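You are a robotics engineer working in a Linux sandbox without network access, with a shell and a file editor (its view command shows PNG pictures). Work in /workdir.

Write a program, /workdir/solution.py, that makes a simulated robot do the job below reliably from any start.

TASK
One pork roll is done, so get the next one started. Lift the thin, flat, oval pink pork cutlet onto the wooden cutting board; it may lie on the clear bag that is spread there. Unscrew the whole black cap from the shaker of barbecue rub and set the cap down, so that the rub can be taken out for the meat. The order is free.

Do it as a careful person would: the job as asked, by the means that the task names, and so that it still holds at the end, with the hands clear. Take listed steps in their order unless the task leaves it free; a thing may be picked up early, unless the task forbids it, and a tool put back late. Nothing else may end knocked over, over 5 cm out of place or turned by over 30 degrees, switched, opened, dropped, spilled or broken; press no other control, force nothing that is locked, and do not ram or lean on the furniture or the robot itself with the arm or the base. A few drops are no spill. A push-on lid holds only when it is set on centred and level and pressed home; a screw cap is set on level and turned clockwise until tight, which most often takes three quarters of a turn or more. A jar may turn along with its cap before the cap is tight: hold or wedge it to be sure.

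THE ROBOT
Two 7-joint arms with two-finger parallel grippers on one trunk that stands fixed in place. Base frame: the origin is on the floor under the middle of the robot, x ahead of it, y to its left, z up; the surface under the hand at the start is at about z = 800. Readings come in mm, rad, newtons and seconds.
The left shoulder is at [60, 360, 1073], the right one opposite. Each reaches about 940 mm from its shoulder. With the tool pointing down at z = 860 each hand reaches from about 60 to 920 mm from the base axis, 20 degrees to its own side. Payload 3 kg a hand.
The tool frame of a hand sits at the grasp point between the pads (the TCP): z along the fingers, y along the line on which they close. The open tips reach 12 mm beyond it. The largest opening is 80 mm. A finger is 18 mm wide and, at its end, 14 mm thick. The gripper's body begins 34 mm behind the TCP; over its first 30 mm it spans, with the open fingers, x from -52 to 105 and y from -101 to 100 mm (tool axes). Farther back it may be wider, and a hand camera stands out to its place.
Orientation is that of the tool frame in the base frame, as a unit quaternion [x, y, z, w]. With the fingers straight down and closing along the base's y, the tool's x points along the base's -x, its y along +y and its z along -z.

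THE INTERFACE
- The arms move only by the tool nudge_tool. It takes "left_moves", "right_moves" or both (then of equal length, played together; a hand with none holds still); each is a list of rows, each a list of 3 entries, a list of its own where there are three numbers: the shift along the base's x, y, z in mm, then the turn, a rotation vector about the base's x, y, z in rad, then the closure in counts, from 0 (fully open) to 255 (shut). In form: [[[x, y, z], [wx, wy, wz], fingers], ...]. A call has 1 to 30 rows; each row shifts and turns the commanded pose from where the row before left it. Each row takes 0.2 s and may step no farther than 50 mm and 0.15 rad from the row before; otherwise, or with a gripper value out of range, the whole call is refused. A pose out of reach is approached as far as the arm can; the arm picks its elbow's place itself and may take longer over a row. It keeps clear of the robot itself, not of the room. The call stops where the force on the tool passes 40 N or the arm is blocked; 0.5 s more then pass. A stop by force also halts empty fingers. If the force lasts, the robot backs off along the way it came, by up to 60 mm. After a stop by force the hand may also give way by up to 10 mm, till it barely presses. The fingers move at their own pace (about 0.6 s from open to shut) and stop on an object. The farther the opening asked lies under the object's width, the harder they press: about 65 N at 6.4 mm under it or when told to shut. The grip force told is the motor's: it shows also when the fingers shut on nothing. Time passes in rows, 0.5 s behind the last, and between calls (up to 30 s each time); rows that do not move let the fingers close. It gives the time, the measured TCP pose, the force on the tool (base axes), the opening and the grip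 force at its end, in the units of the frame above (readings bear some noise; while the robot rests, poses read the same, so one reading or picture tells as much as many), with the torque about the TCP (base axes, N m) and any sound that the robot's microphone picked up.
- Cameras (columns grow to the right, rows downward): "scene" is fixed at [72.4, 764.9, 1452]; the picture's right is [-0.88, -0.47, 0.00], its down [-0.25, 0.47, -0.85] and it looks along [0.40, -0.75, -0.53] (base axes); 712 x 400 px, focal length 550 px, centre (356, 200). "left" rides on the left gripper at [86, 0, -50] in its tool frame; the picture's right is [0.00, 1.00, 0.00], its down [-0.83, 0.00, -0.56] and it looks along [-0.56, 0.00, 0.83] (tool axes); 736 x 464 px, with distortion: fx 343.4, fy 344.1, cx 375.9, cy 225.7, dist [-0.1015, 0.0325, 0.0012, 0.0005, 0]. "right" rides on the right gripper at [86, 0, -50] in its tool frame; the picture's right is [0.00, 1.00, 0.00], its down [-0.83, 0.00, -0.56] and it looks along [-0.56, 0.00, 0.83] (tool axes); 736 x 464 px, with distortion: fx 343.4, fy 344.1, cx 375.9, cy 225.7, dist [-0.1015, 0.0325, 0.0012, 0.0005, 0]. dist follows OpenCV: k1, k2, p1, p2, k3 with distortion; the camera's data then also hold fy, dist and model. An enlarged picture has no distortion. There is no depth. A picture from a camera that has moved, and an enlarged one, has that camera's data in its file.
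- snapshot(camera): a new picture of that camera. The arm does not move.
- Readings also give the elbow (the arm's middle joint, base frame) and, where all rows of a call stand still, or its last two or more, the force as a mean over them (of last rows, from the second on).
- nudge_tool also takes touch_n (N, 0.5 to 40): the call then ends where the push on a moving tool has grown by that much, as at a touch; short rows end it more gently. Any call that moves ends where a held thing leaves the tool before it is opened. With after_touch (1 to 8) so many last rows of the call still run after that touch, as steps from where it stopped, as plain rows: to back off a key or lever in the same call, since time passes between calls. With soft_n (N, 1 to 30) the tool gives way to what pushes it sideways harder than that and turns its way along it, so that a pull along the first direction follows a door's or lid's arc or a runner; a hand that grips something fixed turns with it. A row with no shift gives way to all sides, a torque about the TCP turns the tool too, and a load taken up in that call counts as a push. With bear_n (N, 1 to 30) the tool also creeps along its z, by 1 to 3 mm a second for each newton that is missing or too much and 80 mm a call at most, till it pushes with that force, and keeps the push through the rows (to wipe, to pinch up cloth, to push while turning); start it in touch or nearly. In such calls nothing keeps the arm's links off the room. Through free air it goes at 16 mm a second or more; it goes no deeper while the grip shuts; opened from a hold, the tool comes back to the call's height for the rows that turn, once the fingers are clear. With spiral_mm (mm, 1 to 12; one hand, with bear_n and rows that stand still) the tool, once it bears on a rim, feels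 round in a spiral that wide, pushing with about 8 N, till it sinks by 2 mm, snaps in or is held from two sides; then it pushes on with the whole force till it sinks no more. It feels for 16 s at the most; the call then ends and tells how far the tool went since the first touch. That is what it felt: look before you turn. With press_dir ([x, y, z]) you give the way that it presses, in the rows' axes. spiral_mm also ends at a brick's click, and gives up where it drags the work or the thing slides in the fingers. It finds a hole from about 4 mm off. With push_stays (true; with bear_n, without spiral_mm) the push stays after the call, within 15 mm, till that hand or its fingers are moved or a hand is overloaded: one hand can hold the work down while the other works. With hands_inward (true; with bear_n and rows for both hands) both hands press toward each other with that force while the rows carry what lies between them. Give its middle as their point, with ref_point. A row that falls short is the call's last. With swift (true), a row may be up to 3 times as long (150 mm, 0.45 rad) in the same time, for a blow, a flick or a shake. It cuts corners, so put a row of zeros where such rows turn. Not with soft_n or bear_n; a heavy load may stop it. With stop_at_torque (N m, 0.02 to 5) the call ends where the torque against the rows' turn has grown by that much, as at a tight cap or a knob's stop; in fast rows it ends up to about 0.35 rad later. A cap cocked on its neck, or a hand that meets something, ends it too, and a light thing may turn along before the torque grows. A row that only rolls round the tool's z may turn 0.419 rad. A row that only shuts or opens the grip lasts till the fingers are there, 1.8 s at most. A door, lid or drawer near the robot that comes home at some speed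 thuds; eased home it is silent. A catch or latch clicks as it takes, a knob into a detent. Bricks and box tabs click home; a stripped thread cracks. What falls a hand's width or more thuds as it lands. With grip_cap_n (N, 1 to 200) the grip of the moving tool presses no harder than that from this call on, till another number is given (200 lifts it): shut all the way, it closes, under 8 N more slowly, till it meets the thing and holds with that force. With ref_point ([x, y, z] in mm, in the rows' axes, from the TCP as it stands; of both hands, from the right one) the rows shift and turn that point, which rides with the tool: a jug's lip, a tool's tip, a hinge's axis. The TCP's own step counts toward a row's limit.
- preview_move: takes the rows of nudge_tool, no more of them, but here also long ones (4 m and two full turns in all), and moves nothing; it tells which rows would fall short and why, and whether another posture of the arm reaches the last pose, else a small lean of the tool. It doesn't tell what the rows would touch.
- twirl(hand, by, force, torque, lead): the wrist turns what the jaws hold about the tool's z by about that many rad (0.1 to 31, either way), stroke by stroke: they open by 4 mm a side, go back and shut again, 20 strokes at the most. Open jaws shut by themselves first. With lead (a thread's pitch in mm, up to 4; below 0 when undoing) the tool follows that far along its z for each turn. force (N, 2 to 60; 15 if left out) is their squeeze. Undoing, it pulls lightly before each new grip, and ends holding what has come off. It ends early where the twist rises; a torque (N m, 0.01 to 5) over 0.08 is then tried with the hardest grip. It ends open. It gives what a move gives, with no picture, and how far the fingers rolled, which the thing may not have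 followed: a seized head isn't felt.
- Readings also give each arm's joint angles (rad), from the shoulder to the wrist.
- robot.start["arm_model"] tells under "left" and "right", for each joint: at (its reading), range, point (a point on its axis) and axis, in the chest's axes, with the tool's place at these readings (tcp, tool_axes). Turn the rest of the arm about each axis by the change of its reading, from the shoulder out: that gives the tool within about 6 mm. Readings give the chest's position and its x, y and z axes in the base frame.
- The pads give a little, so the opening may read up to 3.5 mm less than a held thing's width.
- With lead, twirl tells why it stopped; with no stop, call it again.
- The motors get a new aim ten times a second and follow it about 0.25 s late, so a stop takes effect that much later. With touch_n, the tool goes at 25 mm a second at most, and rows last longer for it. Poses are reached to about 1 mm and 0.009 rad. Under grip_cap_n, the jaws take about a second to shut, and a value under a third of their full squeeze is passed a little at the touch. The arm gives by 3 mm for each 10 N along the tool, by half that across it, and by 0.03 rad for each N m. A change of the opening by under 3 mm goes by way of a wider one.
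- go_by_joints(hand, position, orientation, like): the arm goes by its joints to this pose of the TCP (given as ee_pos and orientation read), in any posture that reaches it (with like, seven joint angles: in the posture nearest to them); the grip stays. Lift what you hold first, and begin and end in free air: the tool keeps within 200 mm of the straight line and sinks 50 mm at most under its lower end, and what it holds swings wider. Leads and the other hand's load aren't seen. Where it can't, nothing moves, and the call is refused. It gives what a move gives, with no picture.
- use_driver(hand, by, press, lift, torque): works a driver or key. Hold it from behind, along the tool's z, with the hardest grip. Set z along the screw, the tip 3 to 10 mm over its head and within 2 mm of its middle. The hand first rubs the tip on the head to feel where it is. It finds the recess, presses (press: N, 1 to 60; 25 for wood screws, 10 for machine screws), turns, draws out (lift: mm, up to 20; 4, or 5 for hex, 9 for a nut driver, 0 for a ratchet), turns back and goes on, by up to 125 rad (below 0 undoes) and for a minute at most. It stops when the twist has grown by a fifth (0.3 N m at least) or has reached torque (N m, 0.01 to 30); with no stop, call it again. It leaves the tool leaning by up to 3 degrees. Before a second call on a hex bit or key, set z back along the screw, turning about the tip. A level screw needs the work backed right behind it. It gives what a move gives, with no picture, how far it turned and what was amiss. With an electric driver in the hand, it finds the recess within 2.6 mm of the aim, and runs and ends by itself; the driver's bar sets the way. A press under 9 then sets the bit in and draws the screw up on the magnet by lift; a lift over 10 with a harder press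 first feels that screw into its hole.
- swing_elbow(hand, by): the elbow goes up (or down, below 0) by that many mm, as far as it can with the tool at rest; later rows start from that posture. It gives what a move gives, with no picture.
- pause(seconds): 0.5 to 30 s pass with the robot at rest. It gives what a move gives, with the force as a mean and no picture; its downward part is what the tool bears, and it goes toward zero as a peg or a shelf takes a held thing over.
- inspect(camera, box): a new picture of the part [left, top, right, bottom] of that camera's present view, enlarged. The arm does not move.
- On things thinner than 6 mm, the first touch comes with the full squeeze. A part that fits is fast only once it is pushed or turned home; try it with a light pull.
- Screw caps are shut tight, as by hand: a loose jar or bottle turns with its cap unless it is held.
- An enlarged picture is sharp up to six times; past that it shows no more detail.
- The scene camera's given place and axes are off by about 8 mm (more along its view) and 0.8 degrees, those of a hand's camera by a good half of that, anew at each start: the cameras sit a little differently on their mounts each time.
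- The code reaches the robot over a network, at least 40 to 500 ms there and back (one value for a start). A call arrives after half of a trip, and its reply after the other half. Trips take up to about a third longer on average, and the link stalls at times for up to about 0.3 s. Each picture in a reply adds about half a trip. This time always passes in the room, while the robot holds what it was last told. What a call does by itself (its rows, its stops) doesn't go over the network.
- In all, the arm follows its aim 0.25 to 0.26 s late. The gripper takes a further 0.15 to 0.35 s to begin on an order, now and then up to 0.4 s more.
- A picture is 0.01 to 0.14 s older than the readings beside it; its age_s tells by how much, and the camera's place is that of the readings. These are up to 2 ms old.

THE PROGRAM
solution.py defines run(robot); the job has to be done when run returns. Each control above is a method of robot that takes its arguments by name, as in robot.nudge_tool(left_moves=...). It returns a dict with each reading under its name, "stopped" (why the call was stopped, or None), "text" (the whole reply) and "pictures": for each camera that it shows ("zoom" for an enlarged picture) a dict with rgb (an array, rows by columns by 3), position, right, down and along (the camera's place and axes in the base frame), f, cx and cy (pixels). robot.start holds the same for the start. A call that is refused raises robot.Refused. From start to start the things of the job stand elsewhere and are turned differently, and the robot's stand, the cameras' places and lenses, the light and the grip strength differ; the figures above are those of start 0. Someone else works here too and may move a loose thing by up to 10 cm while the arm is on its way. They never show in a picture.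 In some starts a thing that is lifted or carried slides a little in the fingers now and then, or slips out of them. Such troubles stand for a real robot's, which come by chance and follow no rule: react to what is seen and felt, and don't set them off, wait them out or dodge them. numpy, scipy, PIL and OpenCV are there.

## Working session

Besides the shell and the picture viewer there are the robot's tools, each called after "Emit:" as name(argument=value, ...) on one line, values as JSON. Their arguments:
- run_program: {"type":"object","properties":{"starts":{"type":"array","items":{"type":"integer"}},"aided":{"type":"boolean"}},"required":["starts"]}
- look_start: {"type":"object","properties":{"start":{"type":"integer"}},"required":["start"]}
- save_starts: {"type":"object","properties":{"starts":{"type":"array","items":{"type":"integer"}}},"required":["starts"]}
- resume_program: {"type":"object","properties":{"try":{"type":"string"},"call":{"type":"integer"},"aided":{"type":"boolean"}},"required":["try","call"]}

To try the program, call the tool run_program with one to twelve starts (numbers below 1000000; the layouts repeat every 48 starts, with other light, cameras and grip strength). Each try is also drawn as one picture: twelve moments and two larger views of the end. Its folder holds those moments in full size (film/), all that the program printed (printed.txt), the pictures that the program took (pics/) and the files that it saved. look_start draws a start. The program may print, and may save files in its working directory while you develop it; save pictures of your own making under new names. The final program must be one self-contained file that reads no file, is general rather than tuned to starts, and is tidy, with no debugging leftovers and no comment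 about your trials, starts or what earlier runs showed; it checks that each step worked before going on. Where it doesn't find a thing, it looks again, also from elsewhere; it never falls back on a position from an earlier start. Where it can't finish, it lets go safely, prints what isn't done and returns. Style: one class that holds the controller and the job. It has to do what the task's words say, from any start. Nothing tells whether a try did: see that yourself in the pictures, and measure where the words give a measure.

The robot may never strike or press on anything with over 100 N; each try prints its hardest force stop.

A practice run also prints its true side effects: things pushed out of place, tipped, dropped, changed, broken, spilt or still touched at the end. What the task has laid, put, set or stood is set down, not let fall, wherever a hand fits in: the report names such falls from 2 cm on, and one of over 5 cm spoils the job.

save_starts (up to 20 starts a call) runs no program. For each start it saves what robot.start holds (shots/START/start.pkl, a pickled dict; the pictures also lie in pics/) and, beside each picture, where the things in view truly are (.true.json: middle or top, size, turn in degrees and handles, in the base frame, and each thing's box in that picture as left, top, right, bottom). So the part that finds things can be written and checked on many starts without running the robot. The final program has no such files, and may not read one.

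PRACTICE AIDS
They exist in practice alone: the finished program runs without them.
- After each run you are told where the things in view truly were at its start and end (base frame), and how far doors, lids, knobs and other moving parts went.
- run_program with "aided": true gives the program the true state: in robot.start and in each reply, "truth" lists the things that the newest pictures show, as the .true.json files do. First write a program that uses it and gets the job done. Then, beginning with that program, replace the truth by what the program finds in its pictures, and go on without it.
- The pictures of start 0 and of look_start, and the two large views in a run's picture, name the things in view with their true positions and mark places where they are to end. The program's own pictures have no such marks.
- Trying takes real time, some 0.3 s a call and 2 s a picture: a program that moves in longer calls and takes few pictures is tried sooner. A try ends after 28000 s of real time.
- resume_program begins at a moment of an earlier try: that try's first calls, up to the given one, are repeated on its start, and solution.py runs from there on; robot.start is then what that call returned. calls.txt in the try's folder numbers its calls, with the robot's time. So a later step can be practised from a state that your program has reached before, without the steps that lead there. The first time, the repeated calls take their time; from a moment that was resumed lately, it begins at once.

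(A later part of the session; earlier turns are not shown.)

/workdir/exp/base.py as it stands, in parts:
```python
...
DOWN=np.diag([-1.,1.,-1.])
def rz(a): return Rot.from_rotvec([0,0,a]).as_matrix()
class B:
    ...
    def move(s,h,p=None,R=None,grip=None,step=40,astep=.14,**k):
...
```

Emit:
run_program(starts=[7,8,11,13,14,16], aided=true)

```text
start 7: the program ran to its end; ended at 48 s after 30 calls; force stops 0; side effects: none; picture: runs/012_start7/film.png
truly, at the start (base frame, mm): pounded pork cutlet middle [399.0, 304.0, 804.0]; cutting board top [840.0, 387.0, 820.0], turned -90.0 degrees; sauce flip lid middle [659.0, 20.0, 991.0], turned to -0.0 degrees (shut 0.0, open 150.0); barbecue sauce bottle middle [660.0, 20.0, 893.0], turned -90.0 degrees; steel sauce bowl middle [690.0, -85.0, 826.0], turned -90.0 degrees; pastry brush middle [575.0, -60.0, 806.0], turned -90.0 degrees; button middle [505.0, 70.0, 817.0], slid to -0.0 (shut 0.0, open 2.0); probe thermometer middle [505.0, -15.0, 808.0], turned -90.0 degrees; shaker flap middle [314.0, -80.0, 947.0], turned to 62.0 degrees (shut 0.0, open 130.0); black sifter cap middle [321.0, -79.0, 925.0], turned -154.0 degrees; slab of sliced bacon middle [604.0, 574.0, 826.0]; clear zip bag middle [716.0, 387.0, 820.0]; bacon wrapper middle [596.0, 598.0, 818.0]; bacon-wrapped pork roll middle [630.0, -292.0, 826.0]; ham slice middle [737.0, -237.0, 803.0]; tongs middle [518.0, -286.0, 815.0], turned -90.0 degrees
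truly, at the end (base frame, mm): pounded pork cutlet middle [409.0, 303.0, 804.0]; cutting board top [840.0, 387.0, 820.0], turned -90.0 degrees; barbecue rub shaker middle [321.0, -79.0, 865.0], turned -154.0 degrees; sauce flip lid middle [659.0, 20.0, 991.0], turned to -0.0 degrees (shut 0.0, open 150.0); barbecue sauce bottle middle [660.0, 20.0, 893.0], turned -90.0 degrees; button middle [505.0, 70.0, 817.0], slid to -0.0 (shut 0.0, open 2.0); steel sauce bowl middle [690.0, -85.0, 826.0], turned -90.0 degrees; slab of sliced bacon middle [604.0, 574.0, 826.0]; pastry brush middle [575.0, -60.0, 806.0], turned -90.0 degrees; bacon wrapper middle [596.0, 598.0, 818.0]; clear zip bag middle [716.0, 387.0, 820.0]; probe thermometer middle [505.0, -15.0, 808.0], turned -90.0 degrees; shaker flap middle [314.0, -80.0, 947.0], turned to 62.0 degrees (shut 0.0, open 130.0); black sifter cap middle [321.0, -79.0, 925.0], turned -154.0 degrees; bacon-wrapped pork roll middle [630.0, -292.0, 826.0]; ham slice middle [737.0, -237.0, 803.0]
truly, parts that move: sauce flip lid turns from 0 (shut) to 150 (open) degrees: -0 at the start, -0 to -0 on the way, -0 at the end; button slides from 0 (shut) to 2 (open) mm: -0 at the start, -0 to -0 on the way, -0 at the end; shaker flap turns from 0 (shut) to 130 (open) degrees: 62 at the start, 62 to 62 on the way, 62 at the end
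[2. 5.] 98 55 30 200 bear z0 820.1 z1 816.0 F28.4 [814.9 w3.5 g9.6 F30.4 ] -> w0.2 g41.9 LOST 804.0
[ -3. -35.] 101 55 30 200 bear z0 820.0 z1 816.1 F24.3 [814.7 w2.5 g10.9 F30.0 ] -> w0.6 g0.0 LOST 804.0
[-6. 37.] 99 55 30 200 bear z0 820.0 z1 816.1 F23.6 [814.6 w2.5 g13.0 F29.7 ] -> w0.4 g0.0 LOST 804.0

start 8: the program ran to its end; ended at 56 s after 33 calls; force stops 0; side effects: none; picture: runs/012_start8/film.png
truly, at the start (base frame, mm): pounded pork cutlet middle [499.0, 404.0, 804.0]; cutting board top [940.0, 487.0, 820.0], turned -90.0 degrees; barbecue rub shaker middle [383.0, 106.0, 865.0], turned -77.0 degrees; shaker flap middle [382.0, 99.0, 947.0], turned to 62.0 degrees (shut 0.0, open 130.0); black sifter cap middle [383.0, 106.0, 925.0], turned -77.0 degrees; probe thermometer middle [605.0, 85.0, 808.0], turned -90.0 degrees; button middle [605.0, 170.0, 817.0], slid to -0.0 (shut 0.0, open 2.0); sauce flip lid middle [759.0, 120.0, 991.0], turned to -0.0 degrees (shut 0.0, open 150.0); pastry brush middle [675.0, 40.0, 806.0], turned -90.0 degrees; slab of sliced bacon middle [704.0, 674.0, 826.0]; barbecue sauce bottle middle [760.0, 120.0, 893.0], turned -90.0 degrees; tongs middle [618.0, -186.0, 815.0], turned -90.0 degrees; bacon wrapper middle [696.0, 698.0, 818.0]; clear zip bag middle [817.0, 487.0, 820.0]
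truly, at the end (base frame, mm): pounded pork cutlet middle [503.0, 406.0, 804.0]; cutting board top [940.0, 487.0, 820.0], turned -90.0 degrees; barbecue rub shaker middle [383.0, 106.0, 865.0], turned -77.0 degrees; shaker flap middle [382.0, 99.0, 947.0], turned to 62.0 degrees (shut 0.0, open 130.0); black sifter cap middle [383.0, 106.0, 925.0], turned -77.0 degrees; button middle [605.0, 170.0, 817.0], slid to -0.0 (shut 0.0, open 2.0); slab of sliced bacon middle [704.0, 674.0, 826.0]; clear zip bag middle [817.0, 487.0, 820.0]; probe thermometer middle [605.0, 85.0, 808.0], turned -90.0 degrees; bacon wrapper middle [696.0, 698.0, 818.0]; sauce flip lid middle [759.0, 120.0, 991.0], turned to -0.0 degrees (shut 0.0, open 150.0); pastry brush middle [675.0, 40.0, 806.0], turned -90.0 degrees; barbecue sauce bottle middle [760.0, 120.0, 893.0], turned -90.0 degrees; tongs middle [618.0, -186.0, 815.0], turned -90.0 degrees; bamboo cutting board middle [940.0, 487.0, 810.0], turned -92.0 degrees
truly, parts that move: shaker flap turns from 0 (shut) to 130 (open) degrees: 62 at the start, 62 to 62 on the way, 62 at the end; button slides from 0 (shut) to 2 (open) mm: -0 at the start, -0 to -0 on the way, -0 at the end; sauce flip lid turns from 0 (shut) to 150 (open) degrees: -0 at the start, -0 to -0 on the way, -0 at the end
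[-2.  6.] 85 55 30 200 bear z0 820.4 z1 816.7 F25.3 [815.1 w2.2 g11.7 F29.9 ] -> w0.4 g0.0 LOST 804.0
[  3. -29.] 87 55 30 200 bear z0 819.8 z1 816.1 F24.0 [814.4 w3.6 g11.1 F30.6 ] -> w0.1 g45.3 LOST 804.0
[-1. 31.] 78 55 30 200 bear z0 819.6 z1 816.1 F23.7 [814.9 w2.6 g12.2 F29.7 ] -> w1.3 g5.1 held 845.0 shake None

start 11: the program ran to its end; ended at 53 s after 30 calls; force stops 0; side effects: none; picture: runs/012_start11/film.png
truly, at the start (base frame, mm): pounded pork cutlet middle [399.0, 304.0, 804.0]; cutting board top [840.0, 387.0, 820.0], turned -90.0 degrees; barbecue rub shaker middle [228.0, 5.0, 865.0], turned 97.0 degrees; sauce flip lid middle [659.0, 20.0, 991.0], turned to -0.0 degrees (shut 0.0, open 150.0); barbecue sauce bottle middle [660.0, 20.0, 893.0], turned -90.0 degrees; button middle [505.0, 70.0, 817.0], slid to -0.0 (shut 0.0, open 2.0); shaker flap middle [229.0, 12.0, 947.0], turned to 62.0 degrees (shut 0.0, open 130.0); probe thermometer middle [505.0, -15.0, 808.0], turned -90.0 degrees; black sifter cap middle [228.0, 5.0, 925.0], turned 97.0 degrees; pastry brush middle [575.0, -60.0, 806.0], turned -90.0 degrees; steel sauce bowl middle [690.0, -85.0, 826.0], turned -90.0 degrees; tongs middle [518.0, -286.0, 815.0], turned -90.0 degrees; slab of sliced bacon middle [604.0, 574.0, 826.0]; bacon wrapper middle [596.0, 598.0, 818.0]
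truly, at the end (base frame, mm): pounded pork cutlet middle [404.0, 302.0, 804.0]; cutting board top [840.0, 387.0, 820.0], turned -90.0 degrees; barbecue rub shaker middle [228.0, 5.0, 865.0], turned 97.0 degrees; sauce flip lid middle [659.0, 20.0, 991.0], turned to -0.0 degrees (shut 0.0, open 150.0); barbecue sauce bottle middle [660.0, 20.0, 893.0], turned -90.0 degrees; button middle [505.0, 70.0, 817.0], slid to -0.0 (shut 0.0, open 2.0); shaker flap middle [229.0, 12.0, 947.0], turned to 62.0 degrees (shut 0.0, open 130.0); probe thermometer middle [505.0, -15.0, 808.0], turned -90.0 degrees; black sifter cap middle [228.0, 5.0, 925.0], turned 97.0 degrees; slab of sliced bacon middle [604.0, 574.0, 826.0]; clear zip bag middle [716.0, 387.0, 820.0]; bacon wrapper middle [596.0, 598.0, 818.0]; pastry brush middle [575.0, -60.0, 806.0], turned -90.0 degrees; steel sauce bowl middle [690.0, -85.0, 826.0], turned -90.0 degrees; tongs middle [518.0, -286.0, 815.0], turned -90.0 degrees
truly, parts that move: sauce flip lid turns from 0 (shut) to 150 (open) degrees: -0 at the start, -0 to -0 on the way, -0 at the end; button slides from 0 (shut) to 2 (open) mm: -0 at the start, -0 to -0 on the way, -0 at the end; shaker flap turns from 0 (shut) to 130 (open) degrees: 62 at the start, 62 to 62 on the way, 62 at the end
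[-4. -0.] 93 55 30 200 bear z0 820.2 z1 815.8 F30.5 [815.2 w3.5 g7.7 F30.2 ] -> w0.1 g39.2 LOST 804.0
[ -6. -37.] 103 55 30 200 bear z0 819.6 z1 816.2 F24.2 [814.6 w4.5 g8.9 F30.3 ] -> w0.0 g39.6 LOST 804.0
[-5. 29.] 103 55 30 200 bear z0 820.0 z1 815.8 F25.4 [814.5 w4.3 g11.4 F29.6 ] -> w0.0 g39.2 LOST 804.0

start 13: the program ran to its end; ended at 60 s after 33 calls; force stops 0; side effects: none; picture: runs/012_start13/film.png
truly, at the start (base frame, mm): pounded pork cutlet middle [499.0, 204.0, 804.0]; cutting board top [940.0, 287.0, 820.0], turned -90.0 degrees; barbecue rub shaker middle [505.0, -85.0, 865.0], turned -62.0 degrees; shaker flap middle [506.0, -92.0, 947.0], turned to 62.0 degrees (shut 0.0, open 130.0); sauce flip lid middle [759.0, -80.0, 991.0], turned to -0.0 degrees (shut 0.0, open 150.0); black sifter cap middle [505.0, -85.0, 925.0], turned -62.0 degrees; barbecue sauce bottle middle [760.0, -80.0, 893.0], turned -90.0 degrees; pastry brush middle [675.0, -160.0, 806.0], turned -90.0 degrees; probe thermometer middle [605.0, -115.0, 808.0], turned -90.0 degrees; button middle [605.0, -30.0, 817.0], slid to -0.0 (shut 0.0, open 2.0); slab of sliced bacon middle [704.0, 474.0, 826.0]; steel sauce bowl middle [790.0, -185.0, 826.0], turned -90.0 degrees; bacon wrapper middle [696.0, 498.0, 818.0]; tongs middle [618.0, -386.0, 815.0], turned -90.0 degrees; bacon-wrapped pork roll middle [730.0, -392.0, 826.0]; clear zip bag middle [817.0, 287.0, 820.0]
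truly, at the end (base frame, mm): pounded pork cutlet middle [521.0, 188.0, 804.0]; cutting board top [940.0, 287.0, 820.0], turned -90.0 degrees; barbecue rub shaker middle [505.0, -85.0, 865.0], turned -62.0 degrees; shaker flap middle [506.0, -92.0, 947.0], turned to 62.0 degrees (shut 0.0, open 130.0); sauce flip lid middle [759.0, -80.0, 991.0], turned to -0.0 degrees (shut 0.0, open 150.0); black sifter cap middle [505.0, -85.0, 925.0], turned -62.0 degrees; button middle [605.0, -30.0, 817.0], slid to -0.0 (shut 0.0, open 2.0); barbecue sauce bottle middle [760.0, -80.0, 893.0], turned -90.0 degrees; probe thermometer middle [605.0, -115.0, 808.0], turned -90.0 degrees; clear zip bag middle [817.0, 287.0, 820.0]; pastry brush middle [675.0, -160.0, 806.0], turned -90.0 degrees; slab of sliced bacon middle [704.0, 474.0, 826.0]; bacon wrapper middle [696.0, 498.0, 818.0]; steel sauce bowl middle [790.0, -185.0, 826.0], turned -90.0 degrees; tongs middle [618.0, -386.0, 815.0], turned -90.0 degrees; bacon-wrapped pork roll middle [730.0, -392.0, 826.0]
truly, parts that move: shaker flap turns from 0 (shut) to 130 (open) degrees: 62 at the start, 62 to 62 on the way, 62 at the end; sauce flip lid turns from 0 (shut) to 150 (open) degrees: -0 at the start, -0 to -0 on the way, -0 at the end; button slides from 0 (shut) to 2 (open) mm: -0 at the start, -0 to -0 on the way, -0 at the end
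[4. 4.] 99 55 30 200 plain z0 820.3 z1 816.7 F23.7 [816.3 w2.7 g11.5 F24.3 ] -> w0.8 g0.1 LOST 804.0
[ -3. -38.] 103 55 30 200 plain z0 820.1 z1 815.9 F25.4 [815.3 w2.5 g13.7 F22.4 ] -> w1.5 g5.2 held 841.0 shake stopped in row 4 (left hand): the held thing left the tool; the commanded pose is now the measured one
[ 1. 27.] 102 55 30 200 plain z0 820.0 z1 815.3 F23.2 [814.4 w2.7 g11.2 F21.2 ] -> w0.1 g52.0 LOST 804.0

start 14: the program ran to its end; ended at 72 s after 39 calls; force stops 0; side effects: none; picture: runs/012_start14/film.png
truly, at the start (base frame, mm): pounded pork cutlet middle [399.0, 304.0, 804.0]; cutting board top [840.0, 387.0, 820.0], turned -90.0 degrees; barbecue rub shaker middle [363.0, 7.0, 865.0], turned -153.0 degrees; sauce flip lid middle [659.0, 20.0, 991.0], turned to -0.0 degrees (shut 0.0, open 150.0); barbecue sauce bottle middle [660.0, 20.0, 893.0], turned -90.0 degrees; shaker flap middle [356.0, 6.0, 947.0], turned to 62.0 degrees (shut 0.0, open 130.0); black sifter cap middle [363.0, 7.0, 925.0], turned -153.0 degrees; slab of sliced bacon middle [604.0, 574.0, 826.0]; steel sauce bowl middle [690.0, -85.0, 826.0], turned -90.0 degrees; pastry brush middle [575.0, -60.0, 806.0], turned -90.0 degrees; button middle [505.0, 70.0, 817.0], slid to -0.0 (shut 0.0, open 2.0); probe thermometer middle [505.0, -15.0, 808.0], turned -90.0 degrees; bacon wrapper middle [596.0, 598.0, 818.0]; clear zip bag middle [717.0, 387.0, 820.0]; bacon-wrapped pork roll middle [630.0, -292.0, 826.0]; tongs middle [518.0, -286.0, 815.0], turned -90.0 degrees
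truly, at the end (base frame, mm): pounded pork cutlet middle [395.0, 305.0, 804.0]; cutting board top [840.0, 387.0, 820.0], turned -90.0 degrees; barbecue rub shaker middle [363.0, 7.0, 865.0], turned -153.0 degrees; sauce flip lid middle [659.0, 20.0, 991.0], turned to -0.0 degrees (shut 0.0, open 150.0); barbecue sauce bottle middle [660.0, 20.0, 893.0], turned -90.0 degrees; button middle [505.0, 70.0, 817.0], slid to -0.0 (shut 0.0, open 2.0); shaker flap middle [356.0, 6.0, 947.0], turned to 62.0 degrees (shut 0.0, open 130.0); slab of sliced bacon middle [604.0, 574.0, 826.0]; black sifter cap middle [363.0, 7.0, 925.0], turned -153.0 degrees; bacon wrapper middle [596.0, 598.0, 818.0]; probe thermometer middle [505.0, -15.0, 808.0], turned -90.0 degrees; clear zip bag middle [717.0, 387.0, 820.0]; pastry brush middle [575.0, -60.0, 806.0], turned -90.0 degrees; steel sauce bowl middle [690.0, -85.0, 826.0], turned -90.0 degrees; bacon-wrapped pork roll middle [630.0, -292.0, 826.0]; tongs middle [518.0, -286.0, 815.0], turned -90.0 degrees
truly, parts that move: sauce flip lid turns from 0 (shut) to 150 (open) degrees: -0 at the start, -0 to -0 on the way, -0 at the end; shaker flap turns from 0 (shut) to 130 (open) degrees: 62 at the start, 62 to 62 on the way, 62 at the end; button slides from 0 (shut) to 2 (open) mm: -0 at the start, -0 to -0 on the way, -0 at the end
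[ 4. -2.] 96 55 30 25 plain z0 820.0 z1 815.8 F30.5 [815.6 w0.4 g57.0 F25.3 ] -> w0.4 g57.3 held 874.0 shake None
[  4. -31.] 91 55 30 25 plain z0 820.0 z1 815.1 F27.9 [814.7 w1.5 g24.5 F26.6 ] -> w0.8 g18.7 held 861.0 shake None
[ 3. 36.] 89 55 30 25 plain z0 819.6 z1 815.3 F32.5 [814.6 w0.5 g41.6 F28.4 ] -> w0.4 g41.7 held 858.0 shake None

start 16: the program ran to its end; ended at 72 s after 39 calls; force stops 0; side effects: none; picture: runs/012_start16/film.png
truly, at the start (base frame, mm): pounded pork cutlet middle [399.0, 304.0, 804.0]; cutting board top [840.0, 387.0, 820.0], turned -90.0 degrees; barbecue rub shaker middle [354.0, -32.0, 865.0], turned 115.0 degrees; shaker flap middle [353.0, -25.0, 947.0], turned to 62.0 degrees (shut 0.0, open 130.0); black sifter cap middle [354.0, -32.0, 925.0], turned 115.0 degrees; sauce flip lid middle [659.0, 20.0, 991.0], turned to -0.0 degrees (shut 0.0, open 150.0); probe thermometer middle [505.0, -15.0, 808.0], turned -90.0 degrees; button middle [505.0, 70.0, 817.0], slid to -0.0 (shut 0.0, open 2.0); barbecue sauce bottle middle [660.0, 20.0, 893.0], turned -90.0 degrees; pastry brush middle [575.0, -60.0, 806.0], turned -90.0 degrees; tongs middle [518.0, -286.0, 815.0], turned -90.0 degrees; steel sauce bowl middle [690.0, -85.0, 826.0], turned -90.0 degrees; bacon-wrapped pork roll middle [630.0, -292.0, 826.0]; slab of sliced bacon middle [604.0, 574.0, 826.0]; bacon wrapper middle [596.0, 598.0, 818.0]; clear zip bag middle [716.0, 387.0, 820.0]
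truly, at the end (base frame, mm): pounded pork cutlet middle [402.0, 305.0, 804.0]; cutting board top [840.0, 387.0, 820.0], turned -90.0 degrees; barbecue rub shaker middle [354.0, -32.0, 865.0], turned 115.0 degrees; shaker flap middle [353.0, -25.0, 947.0], turned to 62.0 degrees (shut 0.0, open 130.0); black sifter cap middle [354.0, -32.0, 925.0], turned 115.0 degrees; sauce flip lid middle [659.0, 20.0, 991.0], turned to -0.0 degrees (shut 0.0, open 150.0); button middle [505.0, 70.0, 817.0], slid to -0.0 (shut 0.0, open 2.0); slab of sliced bacon middle [604.0, 574.0, 826.0]; bacon wrapper middle [596.0, 598.0, 818.0]; clear zip bag middle [716.0, 387.0, 820.0]; probe thermometer middle [505.0, -15.0, 808.0], turned -90.0 degrees; barbecue sauce bottle middle [660.0, 20.0, 893.0], turned -90.0 degrees; pastry brush middle [575.0, -60.0, 806.0], turned -90.0 degrees; tongs middle [518.0, -286.0, 815.0], turned -90.0 degrees; steel sauce bowl middle [690.0, -85.0, 826.0], turned -90.0 degrees; bacon-wrapped pork roll middle [630.0, -292.0, 826.0]
truly, parts that move: shaker flap turns from 0 (shut) to 130 (open) degrees: 62 at the start, 62 to 62 on the way, 62 at the end; sauce flip lid turns from 0 (shut) to 150 (open) degrees: -0 at the start, -0 to -0 on the way, -0 at the end; button slides from 0 (shut) to 2 (open) mm: -0 at the start, -0 to -0 on the way, -0 at the end
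[ 1. -1.] 78 55 30 25 bear z0 820.2 z1 816.5 F27.5 [815.3 w0.6 g61.8 F29.4 ] -> w0.6 g62.0 held 869.0 shake None
[ -2. -32.] 76 55 30 25 bear z0 820.1 z1 815.4 F26.5 [814.3 w0.3 g61.6 F29.6 ] -> w0.3 g62.5 held 864.0 shake None
[ 4. 37.] 76 55 30 25 bear z0 819.8 z1 815.8 F28.0 [814.7 w0.6 g45.9 F28.8 ] -> w0.5 g45.2 held 858.0 shake None
```

```bash
cd /workdir; cat > exp/e8.py <<'E'
import json
def att(yaw,pitch=0): return rz(np.radians(yaw))@Rot.from_rotvec([0,np.radians(pitch),0]).as_matrix()@DOWN
def run(robot):
    b=B(robot); log=[]
    def snap(h,tag):
        p=b.snap(h); log.append(dict(tag=tag,hand=h,pos=p['position'].tolist(),truth=dict(b.truth)))
    b.move('right',[394,-130,1254],att(0,20)); b.move('left',[394,330,1254],att(0,20))
    snap('left','survey'); snap('right','survey')
    c=np.array(b.truth['pounded pork cutlet']['centre']); 
    b.move('right',[380,-400,1200],att(0))
    b.move('left',[c[0]+240,c[1]+60,1150],att(0,20)); snap('left','board')
    b.move('left',[c[0],c[1],1040],att(-90)); snap('left','cutlet')
    b.move('left',[380,420,1200],att(0))
    s=np.array(b.truth['black sifter cap']['centre'])
    b.move('right',[s[0],s[1],1150],att(-22))
    for y in (-22,68,158):
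        b.move('right',[s[0],s[1],1050],att(y)); snap('right','hover')
    json.dump(log,open('log.json','w'))
E
cat exp/base.py exp/e8.py > solution.py
```

```text
(no output)
```

Emit:
run_program(starts=[1,2,6,9,12,17,19,22,24,27], aided=true)

```text
start 1: the program ran to its end; ended at 27 s after 17 calls; force stops 0; side effects: none; picture: runs/013_start1/film.png
truly, at the start (base frame, mm): pounded pork cutlet middle [399.0, 404.0, 804.0]; cutting board top [840.0, 487.0, 820.0], turned -90.0 degrees; barbecue rub shaker middle [220.0, 170.0, 865.0], turned -90.0 degrees; sauce flip lid middle [659.0, 120.0, 991.0], turned to -0.0 degrees (shut 0.0, open 150.0); barbecue sauce bottle middle [660.0, 120.0, 893.0], turned -90.0 degrees; shaker flap middle [218.0, 164.0, 947.0], turned to 62.0 degrees (shut 0.0, open 130.0); black sifter cap middle [220.0, 170.0, 925.0], turned -90.0 degrees; pastry brush middle [575.0, 40.0, 806.0], turned -90.0 degrees; probe thermometer middle [505.0, 85.0, 808.0], turned -90.0 degrees; button middle [505.0, 170.0, 817.0], slid to -0.0 (shut 0.0, open 2.0); steel sauce bowl middle [690.0, 15.0, 826.0], turned -90.0 degrees; tongs middle [518.0, -186.0, 815.0], turned -90.0 degrees; bacon-wrapped pork roll middle [630.0, -192.0, 826.0]
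truly, at the end (base frame, mm): pounded pork cutlet middle [399.0, 404.0, 804.0]; cutting board top [840.0, 487.0, 820.0], turned -90.0 degrees; barbecue rub shaker middle [220.0, 170.0, 865.0], turned -90.0 degrees; shaker flap middle [218.0, 164.0, 947.0], turned to 62.0 degrees (shut 0.0, open 130.0); black sifter cap middle [220.0, 170.0, 925.0], turned -90.0 degrees; button middle [505.0, 170.0, 817.0], slid to -0.0 (shut 0.0, open 2.0); probe thermometer middle [505.0, 85.0, 808.0], turned -90.0 degrees; sauce flip lid middle [659.0, 120.0, 991.0], turned to -0.0 degrees (shut 0.0, open 150.0)
truly, parts that move: sauce flip lid turns from 0 (shut) to 150 (open) degrees: -0 at the start, -0 to -0 on the way, -0 at the end; shaker flap turns from 0 (shut) to 130 (open) degrees: 62 at the start, 62 to 62 on the way, 62 at the end; button slides from 0 (shut) to 2 (open) mm: -0 at the start, -0 to -0 on the way, -0 at the end; smoker lid turns from 0 (shut) to 102 (open) degrees: -0 at the start, -0 to -0 on the way, -0 at the end

start 2: the program ran to its end; ended at 32 s after 17 calls; force stops 0; side effects: none; picture: runs/013_start2/film.png
truly, at the start (base frame, mm): pounded pork cutlet middle [399.0, 254.0, 804.0]; cutting board top [840.0, 337.0, 820.0], turned -90.0 degrees; barbecue rub shaker middle [296.0, 105.0, 865.0], turned 18.0 degrees; shaker flap middle [303.0, 105.0, 947.0], turned to 62.0 degrees (shut 0.0, open 130.0); black sifter cap middle [296.0, 105.0, 925.0], turned 18.0 degrees; slab of sliced bacon middle [604.0, 524.0, 826.0]; bacon wrapper middle [596.0, 548.0, 818.0]; sauce flip lid middle [659.0, -30.0, 991.0], turned to -0.0 degrees (shut 0.0, open 150.0); button middle [505.0, 20.0, 817.0], slid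 to -0.0 (shut 0.0, open 2.0); probe thermometer middle [505.0, -65.0, 808.0], turned -90.0 degrees; clear zip bag middle [716.0, 337.0, 820.0]; barbecue sauce bottle middle [660.0, -30.0, 893.0], turned -90.0 degrees; pastry brush middle [575.0, -110.0, 806.0], turned -90.0 degrees
truly, at the end (base frame, mm): pounded pork cutlet middle [399.0, 254.0, 804.0]; cutting board top [840.0, 337.0, 820.0], turned -90.0 degrees; barbecue rub shaker middle [296.0, 105.0, 865.0], turned 18.0 degrees; shaker flap middle [303.0, 105.0, 947.0], turned to 62.0 degrees (shut 0.0, open 130.0); black sifter cap middle [296.0, 105.0, 925.0], turned 18.0 degrees; button middle [505.0, 20.0, 817.0], slid to -0.0 (shut 0.0, open 2.0); probe thermometer middle [505.0, -65.0, 808.0], turned -90.0 degrees; sauce flip lid middle [659.0, -30.0, 991.0], turned to -0.0 degrees (shut 0.0, open 150.0); barbecue sauce bottle middle [660.0, -30.0, 893.0], turned -90.0 degrees; pastry brush middle [575.0, -110.0, 806.0], turned -90.0 degrees; slab of sliced bacon middle [604.0, 524.0, 826.0]
truly, parts that move: shaker flap turns from 0 (shut) to 130 (open) degrees: 62 at the start, 62 to 62 on the way, 62 at the end; sauce flip lid turns from 0 (shut) to 150 (open) degrees: -0 at the start, -0 to -0 on the way, -0 at the end; button slides from 0 (shut) to 2 (open) mm: -0 at the start, -0 to -0 on the way, -0 at the end

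start 6: the program ran to its end; ended at 28 s after 17 calls; force stops 0; side effects: none; picture: runs/013_start6/film.png
truly, at the start (base frame, mm): pounded pork cutlet middle [449.0, 54.0, 804.0]; cutting board top [890.0, 137.0, 820.0], turned -90.0 degrees; barbecue rub shaker middle [312.0, 53.0, 865.0], turned -5.0 degrees; sauce flip lid middle [709.0, -230.0, 991.0], turned to -0.0 degrees (shut 0.0, open 150.0); barbecue sauce bottle middle [710.0, -230.0, 893.0], turned -90.0 degrees; button middle [555.0, -180.0, 817.0], slid to -0.0 (shut 0.0, open 2.0); probe thermometer middle [555.0, -265.0, 808.0], turned -90.0 degrees; pastry brush middle [625.0, -310.0, 806.0], turned -90.0 degrees; shaker flap middle [318.0, 50.0, 947.0], turned to 62.0 degrees (shut 0.0, open 130.0); steel sauce bowl middle [740.0, -335.0, 826.0], turned -90.0 degrees; black sifter cap middle [312.0, 53.0, 925.0], turned -5.0 degrees; slab of sliced bacon middle [654.0, 324.0, 826.0]; bacon wrapper middle [646.0, 348.0, 818.0]; tongs middle [568.0, -536.0, 815.0], turned -90.0 degrees; bacon-wrapped pork roll middle [680.0, -542.0, 826.0]; ham slice middle [787.0, -487.0, 803.0]
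truly, at the end (base frame, mm): pounded pork cutlet middle [449.0, 54.0, 804.0]; cutting board top [890.0, 137.0, 820.0], turned -90.0 degrees; barbecue rub shaker middle [312.0, 53.0, 865.0], turned -5.0 degrees; shaker flap middle [318.0, 50.0, 947.0], turned to 62.0 degrees (shut 0.0, open 130.0); black sifter cap middle [312.0, 53.0, 925.0], turned -5.0 degrees; button middle [555.0, -180.0, 817.0], slid to -0.0 (shut 0.0, open 2.0); probe thermometer middle [555.0, -265.0, 808.0], turned -90.0 degrees
truly, parts that move: sauce flip lid turns from 0 (shut) to 150 (open) degrees: -0 at the start, -0 to -0 on the way, -0 at the end; button slides from 0 (shut) to 2 (open) mm: -0 at the start, -0 to -0 on the way, -0 at the end; shaker flap turns from 0 (shut) to 130 (open) degrees: 62 at the start, 62 to 62 on the way, 62 at the end

start 9: the program ran to its end; ended at 29 s after 17 calls; force stops 0; side effects: none; picture: runs/013_start9/film.png
truly, at the start (base frame, mm): pounded pork cutlet middle [399.0, -96.0, 804.0]; cutting board top [840.0, -13.0, 820.0], turned -90.0 degrees; barbecue rub shaker middle [261.0, -89.0, 865.0], turned 38.0 degrees; sauce flip lid middle [659.0, -380.0, 991.0], turned to -0.0 degrees (shut 0.0, open 150.0); shaker flap middle [267.0, -87.0, 947.0], turned to 62.0 degrees (shut 0.0, open 130.0); black sifter cap middle [261.0, -89.0, 925.0], turned 38.0 degrees; barbecue sauce bottle middle [660.0, -380.0, 893.0], turned -90.0 degrees; button middle [505.0, -330.0, 817.0], slid to -0.0 (shut 0.0, open 2.0); probe thermometer middle [505.0, -415.0, 808.0], turned -90.0 degrees; pastry brush middle [575.0, -460.0, 806.0], turned -90.0 degrees; steel sauce bowl middle [690.0, -485.0, 826.0], turned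 -90.0 degrees; slab of sliced bacon middle [604.0, 174.0, 826.0]; bacon wrapper middle [596.0, 198.0, 818.0]; tongs middle [517.0, -686.0, 815.0], turned -90.0 degrees
truly, at the end (base frame, mm): pounded pork cutlet middle [399.0, -96.0, 804.0]; cutting board top [840.0, -13.0, 820.0], turned -90.0 degrees; barbecue rub shaker middle [261.0, -89.0, 865.0], turned 38.0 degrees; shaker flap middle [267.0, -87.0, 947.0], turned to 62.0 degrees (shut 0.0, open 130.0); black sifter cap middle [261.0, -89.0, 925.0], turned 38.0 degrees; button middle [505.0, -330.0, 817.0], slid to -0.0 (shut 0.0, open 2.0); probe thermometer middle [505.0, -415.0, 808.0], turned -90.0 degrees
truly, parts that move: sauce flip lid turns from 0 (shut) to 150 (open) degrees: -0 at the start, -0 to -0 on the way, -0 at the end; shaker flap turns from 0 (shut) to 130 (open) degrees: 62 at the start, 62 to 62 on the way, 62 at the end; button slides from 0 (shut) to 2 (open) mm: -0 at the start, -0 to -0 on the way, -0 at the end

start 12: the program ran to its end; ended at 34 s after 17 calls; force stops 0; side effects: none; picture: runs/013_start12/film.png
truly, at the start (base frame, mm): pounded pork cutlet middle [399.0, 304.0, 804.0]; cutting board top [840.0, 387.0, 820.0], turned -90.0 degrees; barbecue rub shaker middle [316.0, 224.0, 865.0], turned 8.0 degrees; sauce flip lid middle [659.0, 20.0, 991.0], turned to -0.0 degrees (shut 0.0, open 150.0); barbecue sauce bottle middle [660.0, 20.0, 893.0], turned -90.0 degrees; button middle [505.0, 70.0, 817.0], slid to -0.0 (shut 0.0, open 2.0); slab of sliced bacon middle [604.0, 574.0, 826.0]; probe thermometer middle [505.0, -15.0, 808.0], turned -90.0 degrees; bacon wrapper middle [596.0, 598.0, 818.0]; shaker flap middle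 [323.0, 223.0, 947.0], turned to 62.0 degrees (shut 0.0, open 130.0); black sifter cap middle [316.0, 224.0, 925.0], turned 8.0 degrees; pastry brush middle [575.0, -60.0, 806.0], turned -90.0 degrees; steel sauce bowl middle [690.0, -85.0, 826.0], turned -90.0 degrees; clear zip bag middle [717.0, 387.0, 820.0]
truly, at the end (base frame, mm): pounded pork cutlet middle [399.0, 304.0, 804.0]; cutting board top [840.0, 387.0, 820.0], turned -90.0 degrees; barbecue rub shaker middle [316.0, 224.0, 865.0], turned 8.0 degrees; shaker flap middle [323.0, 223.0, 947.0], turned to 62.0 degrees (shut 0.0, open 130.0); black sifter cap middle [316.0, 224.0, 925.0], turned 8.0 degrees; button middle [505.0, 70.0, 817.0], slid to -0.0 (shut 0.0, open 2.0); probe thermometer middle [505.0, -15.0, 808.0], turned -90.0 degrees; sauce flip lid middle [659.0, 20.0, 991.0], turned to -0.0 degrees (shut 0.0, open 150.0); barbecue sauce bottle middle [660.0, 20.0, 893.0], turned -90.0 degrees
truly, parts that move: sauce flip lid turns from 0 (shut) to 150 (open) degrees: -0 at the start, -0 to -0 on the way, -0 at the end; button slides from 0 (shut) to 2 (open) mm: -0 at the start, -0 to -0 on the way, -0 at the end; shaker flap turns from 0 (shut) to 130 (open) degrees: 62 at the start, 62 to 62 on the way, 62 at the end

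start 17: the program ran to its end; ended at 25 s after 17 calls; force stops 0; side effects: none; picture: runs/013_start17/film.png
truly, at the start (base frame, mm): pounded pork cutlet middle [499.0, 204.0, 804.0]; cutting board top [940.0, 287.0, 820.0], turned -90.0 degrees; barbecue rub shaker middle [537.0, -2.0, 865.0], turned 158.0 degrees; shaker flap middle [532.0, 2.0, 947.0], turned to 62.0 degrees (shut 0.0, open 130.0); black sifter cap middle [537.0, -2.0, 925.0], turned 158.0 degrees; button middle [605.0, -30.0, 817.0], slid to -0.0 (shut 0.0, open 2.0); probe thermometer middle [605.0, -115.0, 808.0], turned -90.0 degrees; sauce flip lid middle [759.0, -80.0, 991.0], turned to -0.0 degrees (shut 0.0, open 150.0); slab of sliced bacon middle [704.0, 474.0, 826.0]; barbecue sauce bottle middle [760.0, -80.0, 893.0], turned -90.0 degrees; pastry brush middle [675.0, -160.0, 806.0], turned -90.0 degrees; bacon wrapper middle [696.0, 498.0, 818.0]; clear zip bag middle [816.0, 287.0, 820.0]
truly, at the end (base frame, mm): pounded pork cutlet middle [499.0, 204.0, 804.0]; cutting board top [940.0, 287.0, 820.0], turned -90.0 degrees; barbecue rub shaker middle [537.0, -2.0, 865.0], turned 158.0 degrees; shaker flap middle [532.0, 2.0, 947.0], turned to 62.0 degrees (shut 0.0, open 130.0); black sifter cap middle [537.0, -2.0, 925.0], turned 158.0 degrees; sauce flip lid middle [759.0, -80.0, 991.0], turned to -0.0 degrees (shut 0.0, open 150.0); button middle [605.0, -30.0, 817.0], slid to -0.0 (shut 0.0, open 2.0); probe thermometer middle [605.0, -115.0, 808.0], turned -90.0 degrees; barbecue sauce bottle middle [760.0, -80.0, 893.0], turned -90.0 degrees; pastry brush middle [675.0, -160.0, 806.0], turned -90.0 degrees
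truly, parts that move: shaker flap turns from 0 (shut) to 130 (open) degrees: 62 at the start, 62 to 62 on the way, 62 at the end; button slides from 0 (shut) to 2 (open) mm: -0 at the start, -0 to -0 on the way, -0 at the end; sauce flip lid turns from 0 (shut) to 150 (open) degrees: -0 at the start, -0 to -0 on the way, -0 at the end

start 19: the program ran to its end; ended at 30 s after 17 calls; force stops 0; side effects: none; picture: runs/013_start19/film.png
truly, at the start (base frame, mm): pounded pork cutlet middle [399.0, 304.0, 804.0]; cutting board top [840.0, 387.0, 820.0], turned -90.0 degrees; barbecue rub shaker middle [464.0, 161.0, 865.0], turned 79.0 degrees; sauce flip lid middle [659.0, 20.0, 991.0], turned to -0.0 degrees (shut 0.0, open 150.0); barbecue sauce bottle middle [660.0, 20.0, 893.0], turned -90.0 degrees; shaker flap middle [467.0, 167.0, 947.0], turned to 62.0 degrees (shut 0.0, open 130.0); black sifter cap middle [464.0, 161.0, 925.0], turned 79.0 degrees; button middle [505.0, 70.0, 817.0], slid to -0.0 (shut 0.0, open 2.0); probe thermometer middle [505.0, -15.0, 808.0], turned -90.0 degrees; pastry brush middle [575.0, -60.0, 806.0], turned -90.0 degrees; steel sauce bowl middle [690.0, -85.0, 826.0], turned -90.0 degrees; slab of sliced bacon middle [604.0, 574.0, 826.0]; tongs middle [518.0, -286.0, 815.0], turned -90.0 degrees; bacon wrapper middle [596.0, 598.0, 818.0]; bacon-wrapped pork roll middle [630.0, -292.0, 826.0]; ham slice middle [737.0, -237.0, 803.0]
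truly, at the end (base frame, mm): pounded pork cutlet middle [399.0, 304.0, 804.0]; cutting board top [840.0, 387.0, 820.0], turned -90.0 degrees; barbecue rub shaker middle [464.0, 161.0, 865.0], turned 79.0 degrees; shaker flap middle [467.0, 167.0, 947.0], turned to 62.0 degrees (shut 0.0, open 130.0); black sifter cap middle [464.0, 161.0, 925.0], turned 79.0 degrees; sauce flip lid middle [659.0, 20.0, 991.0], turned to -0.0 degrees (shut 0.0, open 150.0); button middle [505.0, 70.0, 817.0], slid to -0.0 (shut 0.0, open 2.0); probe thermometer middle [505.0, -15.0, 808.0], turned -90.0 degrees; barbecue sauce bottle middle [660.0, 20.0, 893.0], turned -90.0 degrees; pastry brush middle [575.0, -60.0, 806.0], turned -90.0 degrees; steel sauce bowl middle [690.0, -85.0, 826.0], turned -90.0 degrees; clear zip bag middle [716.0, 387.0, 820.0]
truly, parts that move: sauce flip lid turns from 0 (shut) to 150 (open) degrees: -0 at the start, -0 to -0 on the way, -0 at the end; shaker flap turns from 0 (shut) to 130 (open) degrees: 62 at the start, 62 to 62 on the way, 62 at the end; button slides from 0 (shut) to 2 (open) mm: -0 at the start, -0 to -0 on the way, -0 at the end

start 22: the program ran to its end; ended at 30 s after 17 calls; force stops 0; side effects: none; picture: runs/013_start22/film.png
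truly, at the start (base frame, mm): pounded pork cutlet middle [449.0, -46.0, 804.0]; cutting board top [890.0, 37.0, 820.0], turned -90.0 degrees; barbecue rub shaker middle [277.0, -145.0, 865.0], turned -22.0 degrees; sauce flip lid middle [709.0, -330.0, 991.0], turned to -0.0 degrees (shut 0.0, open 150.0); button middle [555.0, -280.0, 817.0], slid to -0.0 (shut 0.0, open 2.0); probe thermometer middle [555.0, -365.0, 808.0], turned -90.0 degrees; slab of sliced bacon middle [654.0, 224.0, 826.0]; black sifter cap middle [277.0, -145.0, 925.0], turned -22.0 degrees; bacon wrapper middle [646.0, 248.0, 818.0]; barbecue sauce bottle middle [710.0, -330.0, 893.0], turned -90.0 degrees; clear zip bag middle [767.0, 37.0, 820.0]; pastry brush middle [625.0, -410.0, 806.0], turned -90.0 degrees; steel sauce bowl middle [740.0, -435.0, 826.0], turned -90.0 degrees; bamboo cutting board middle [890.0, 37.0, 810.0], turned -92.0 degrees; tongs middle [567.0, -636.0, 815.0], turned -90.0 degrees
truly, at the end (base frame, mm): pounded pork cutlet middle [449.0, -46.0, 804.0]; cutting board top [890.0, 37.0, 820.0], turned -90.0 degrees; barbecue rub shaker middle [277.0, -145.0, 865.0], turned -22.0 degrees; shaker flap middle [282.0, -149.0, 947.0], turned to 62.0 degrees (shut 0.0, open 130.0); black sifter cap middle [277.0, -145.0, 925.0], turned -22.0 degrees; button middle [555.0, -280.0, 817.0], slid to -0.0 (shut 0.0, open 2.0); probe thermometer middle [555.0, -365.0, 808.0], turned -90.0 degrees
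truly, parts that move: sauce flip lid turns from 0 (shut) to 150 (open) degrees: -0 at the start, -0 to -0 on the way, -0 at the end; button slides from 0 (shut) to 2 (open) mm: -0 at the start, -0 to -0 on the way, -0 at the end; shaker flap turns from 0 (shut) to 130 (open) degrees: 62 at the start, 62 to 62 on the way, 62 at the end

start 24: the program ran to its end; ended at 25 s after 17 calls; force stops 0; side effects: none; picture: runs/013_start24/film.png
truly, at the start (base frame, mm): pounded pork cutlet middle [399.0, 204.0, 804.0]; cutting board top [840.0, 287.0, 820.0], turned -90.0 degrees; barbecue rub shaker middle [382.0, -217.0, 865.0], turned 144.0 degrees; black sifter cap middle [382.0, -217.0, 925.0], turned 144.0 degrees; sauce flip lid middle [659.0, -80.0, 991.0], turned to -0.0 degrees (shut 0.0, open 150.0); barbecue sauce bottle middle [660.0, -80.0, 893.0], turned -90.0 degrees; pastry brush middle [575.0, -160.0, 806.0], turned -90.0 degrees; tongs middle [518.0, -386.0, 815.0], turned -90.0 degrees; bacon-wrapped pork roll middle [630.0, -392.0, 826.0]; steel sauce bowl middle [690.0, -185.0, 826.0], turned -90.0 degrees; probe thermometer middle [505.0, -115.0, 808.0], turned -90.0 degrees; button middle [505.0, -30.0, 817.0], slid to -0.0 (shut 0.0, open 2.0); ham slice middle [737.0, -337.0, 803.0]; white prep tray middle [735.0, -390.0, 808.0], turned -90.0 degrees; clear zip bag middle [717.0, 287.0, 820.0]; Swiss cheese slice middle [737.0, -445.0, 803.0]
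truly, at the end (base frame, mm): pounded pork cutlet middle [399.0, 204.0, 804.0]; cutting board top [840.0, 287.0, 820.0], turned -90.0 degrees; barbecue rub shaker middle [382.0, -217.0, 865.0], turned 144.0 degrees; shaker flap middle [378.0, -212.0, 947.0], turned to 62.0 degrees (shut 0.0, open 130.0); black sifter cap middle [382.0, -217.0, 925.0], turned 144.0 degrees; probe thermometer middle [505.0, -115.0, 808.0], turned -90.0 degrees; pastry brush middle [575.0, -160.0, 806.0], turned -90.0 degrees; sauce flip lid middle [659.0, -80.0, 991.0], turned to -0.0 degrees (shut 0.0, open 150.0); tongs middle [518.0, -386.0, 815.0], turned -90.0 degrees; button middle [505.0, -30.0, 817.0], slid to -0.0 (shut 0.0, open 2.0); barbecue sauce bottle middle [660.0, -80.0, 893.0], turned -90.0 degrees; bacon-wrapped pork roll middle [630.0, -392.0, 826.0]; steel sauce bowl middle [690.0, -185.0, 826.0], turned -90.0 degrees; slab of sliced bacon middle [604.0, 474.0, 826.0]; bacon wrapper middle [596.0, 498.0, 818.0]; ham slice middle [737.0, -337.0, 803.0]
truly, parts that move: sauce flip lid turns from 0 (shut) to 150 (open) degrees: -0 at the start, -0 to -0 on the way, -0 at the end; button slides from 0 (shut) to 2 (open) mm: -0 at the start, -0 to -0 on the way, -0 at the end; shaker flap turns from 0 (shut) to 130 (open) degrees: 62 at the start, 62 to 62 on the way, 62 at the end

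start 27: the program ran to its end; ended at 35 s after 17 calls; force stops 0; side effects: none; picture: runs/013_start27/film.png
truly, at the start (base frame, mm): pounded pork cutlet middle [399.0, 504.0, 804.0]; cutting board top [840.0, 587.0, 820.0], turned -90.0 degrees; barbecue rub shaker middle [285.0, 115.0, 865.0], turned -84.0 degrees; shaker flap middle [284.0, 108.0, 947.0], turned to 62.0 degrees (shut 0.0, open 130.0); black sifter cap middle [285.0, 115.0, 925.0], turned -84.0 degrees; sauce flip lid middle [659.0, 220.0, 991.0], turned to -0.0 degrees (shut 0.0, open 150.0); tongs middle [518.0, -86.0, 815.0], turned -90.0 degrees; pastry brush middle [575.0, 140.0, 806.0], turned -90.0 degrees; probe thermometer middle [505.0, 185.0, 808.0], turned -90.0 degrees; barbecue sauce bottle middle [660.0, 220.0, 893.0], turned -90.0 degrees; button middle [505.0, 270.0, 817.0], slid to -0.0 (shut 0.0, open 2.0); bacon-wrapped pork roll middle [630.0, -92.0, 826.0]; steel sauce bowl middle [690.0, 115.0, 826.0], turned -90.0 degrees
truly, at the end (base frame, mm): pounded pork cutlet middle [399.0, 504.0, 804.0]; cutting board top [840.0, 587.0, 820.0], turned -90.0 degrees; barbecue rub shaker middle [285.0, 115.0, 865.0], turned -84.0 degrees; shaker flap middle [284.0, 108.0, 947.0], turned to 62.0 degrees (shut 0.0, open 130.0); black sifter cap middle [285.0, 115.0, 925.0], turned -84.0 degrees; probe thermometer middle [505.0, 185.0, 808.0], turned -90.0 degrees; button middle [505.0, 270.0, 817.0], slid to -0.0 (shut 0.0, open 2.0); pastry brush middle [575.0, 140.0, 806.0], turned -90.0 degrees; tongs middle [518.0, -86.0, 815.0], turned -90.0 degrees; sauce flip lid middle [659.0, 220.0, 991.0], turned to -0.0 degrees (shut 0.0, open 150.0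); barbecue sauce bottle middle [660.0, 220.0, 893.0], turned -90.0 degrees
truly, parts that move: shaker flap turns from 0 (shut) to 130 (open) degrees: 62 at the start, 62 to 62 on the way, 62 at the end; sauce flip lid turns from 0 (shut) to 150 (open) degrees: -0 at the start, -0 to -0 on the way, -0 at the end; button slides from 0 (shut) to 2 (open) mm: -0 at the start, -0 to -0 on the way, -0 at the end; smoker lid turns from 0 (shut) to 102 (open) degrees: -0 at the start, -0 to -0 on the way, -0 at the end
```

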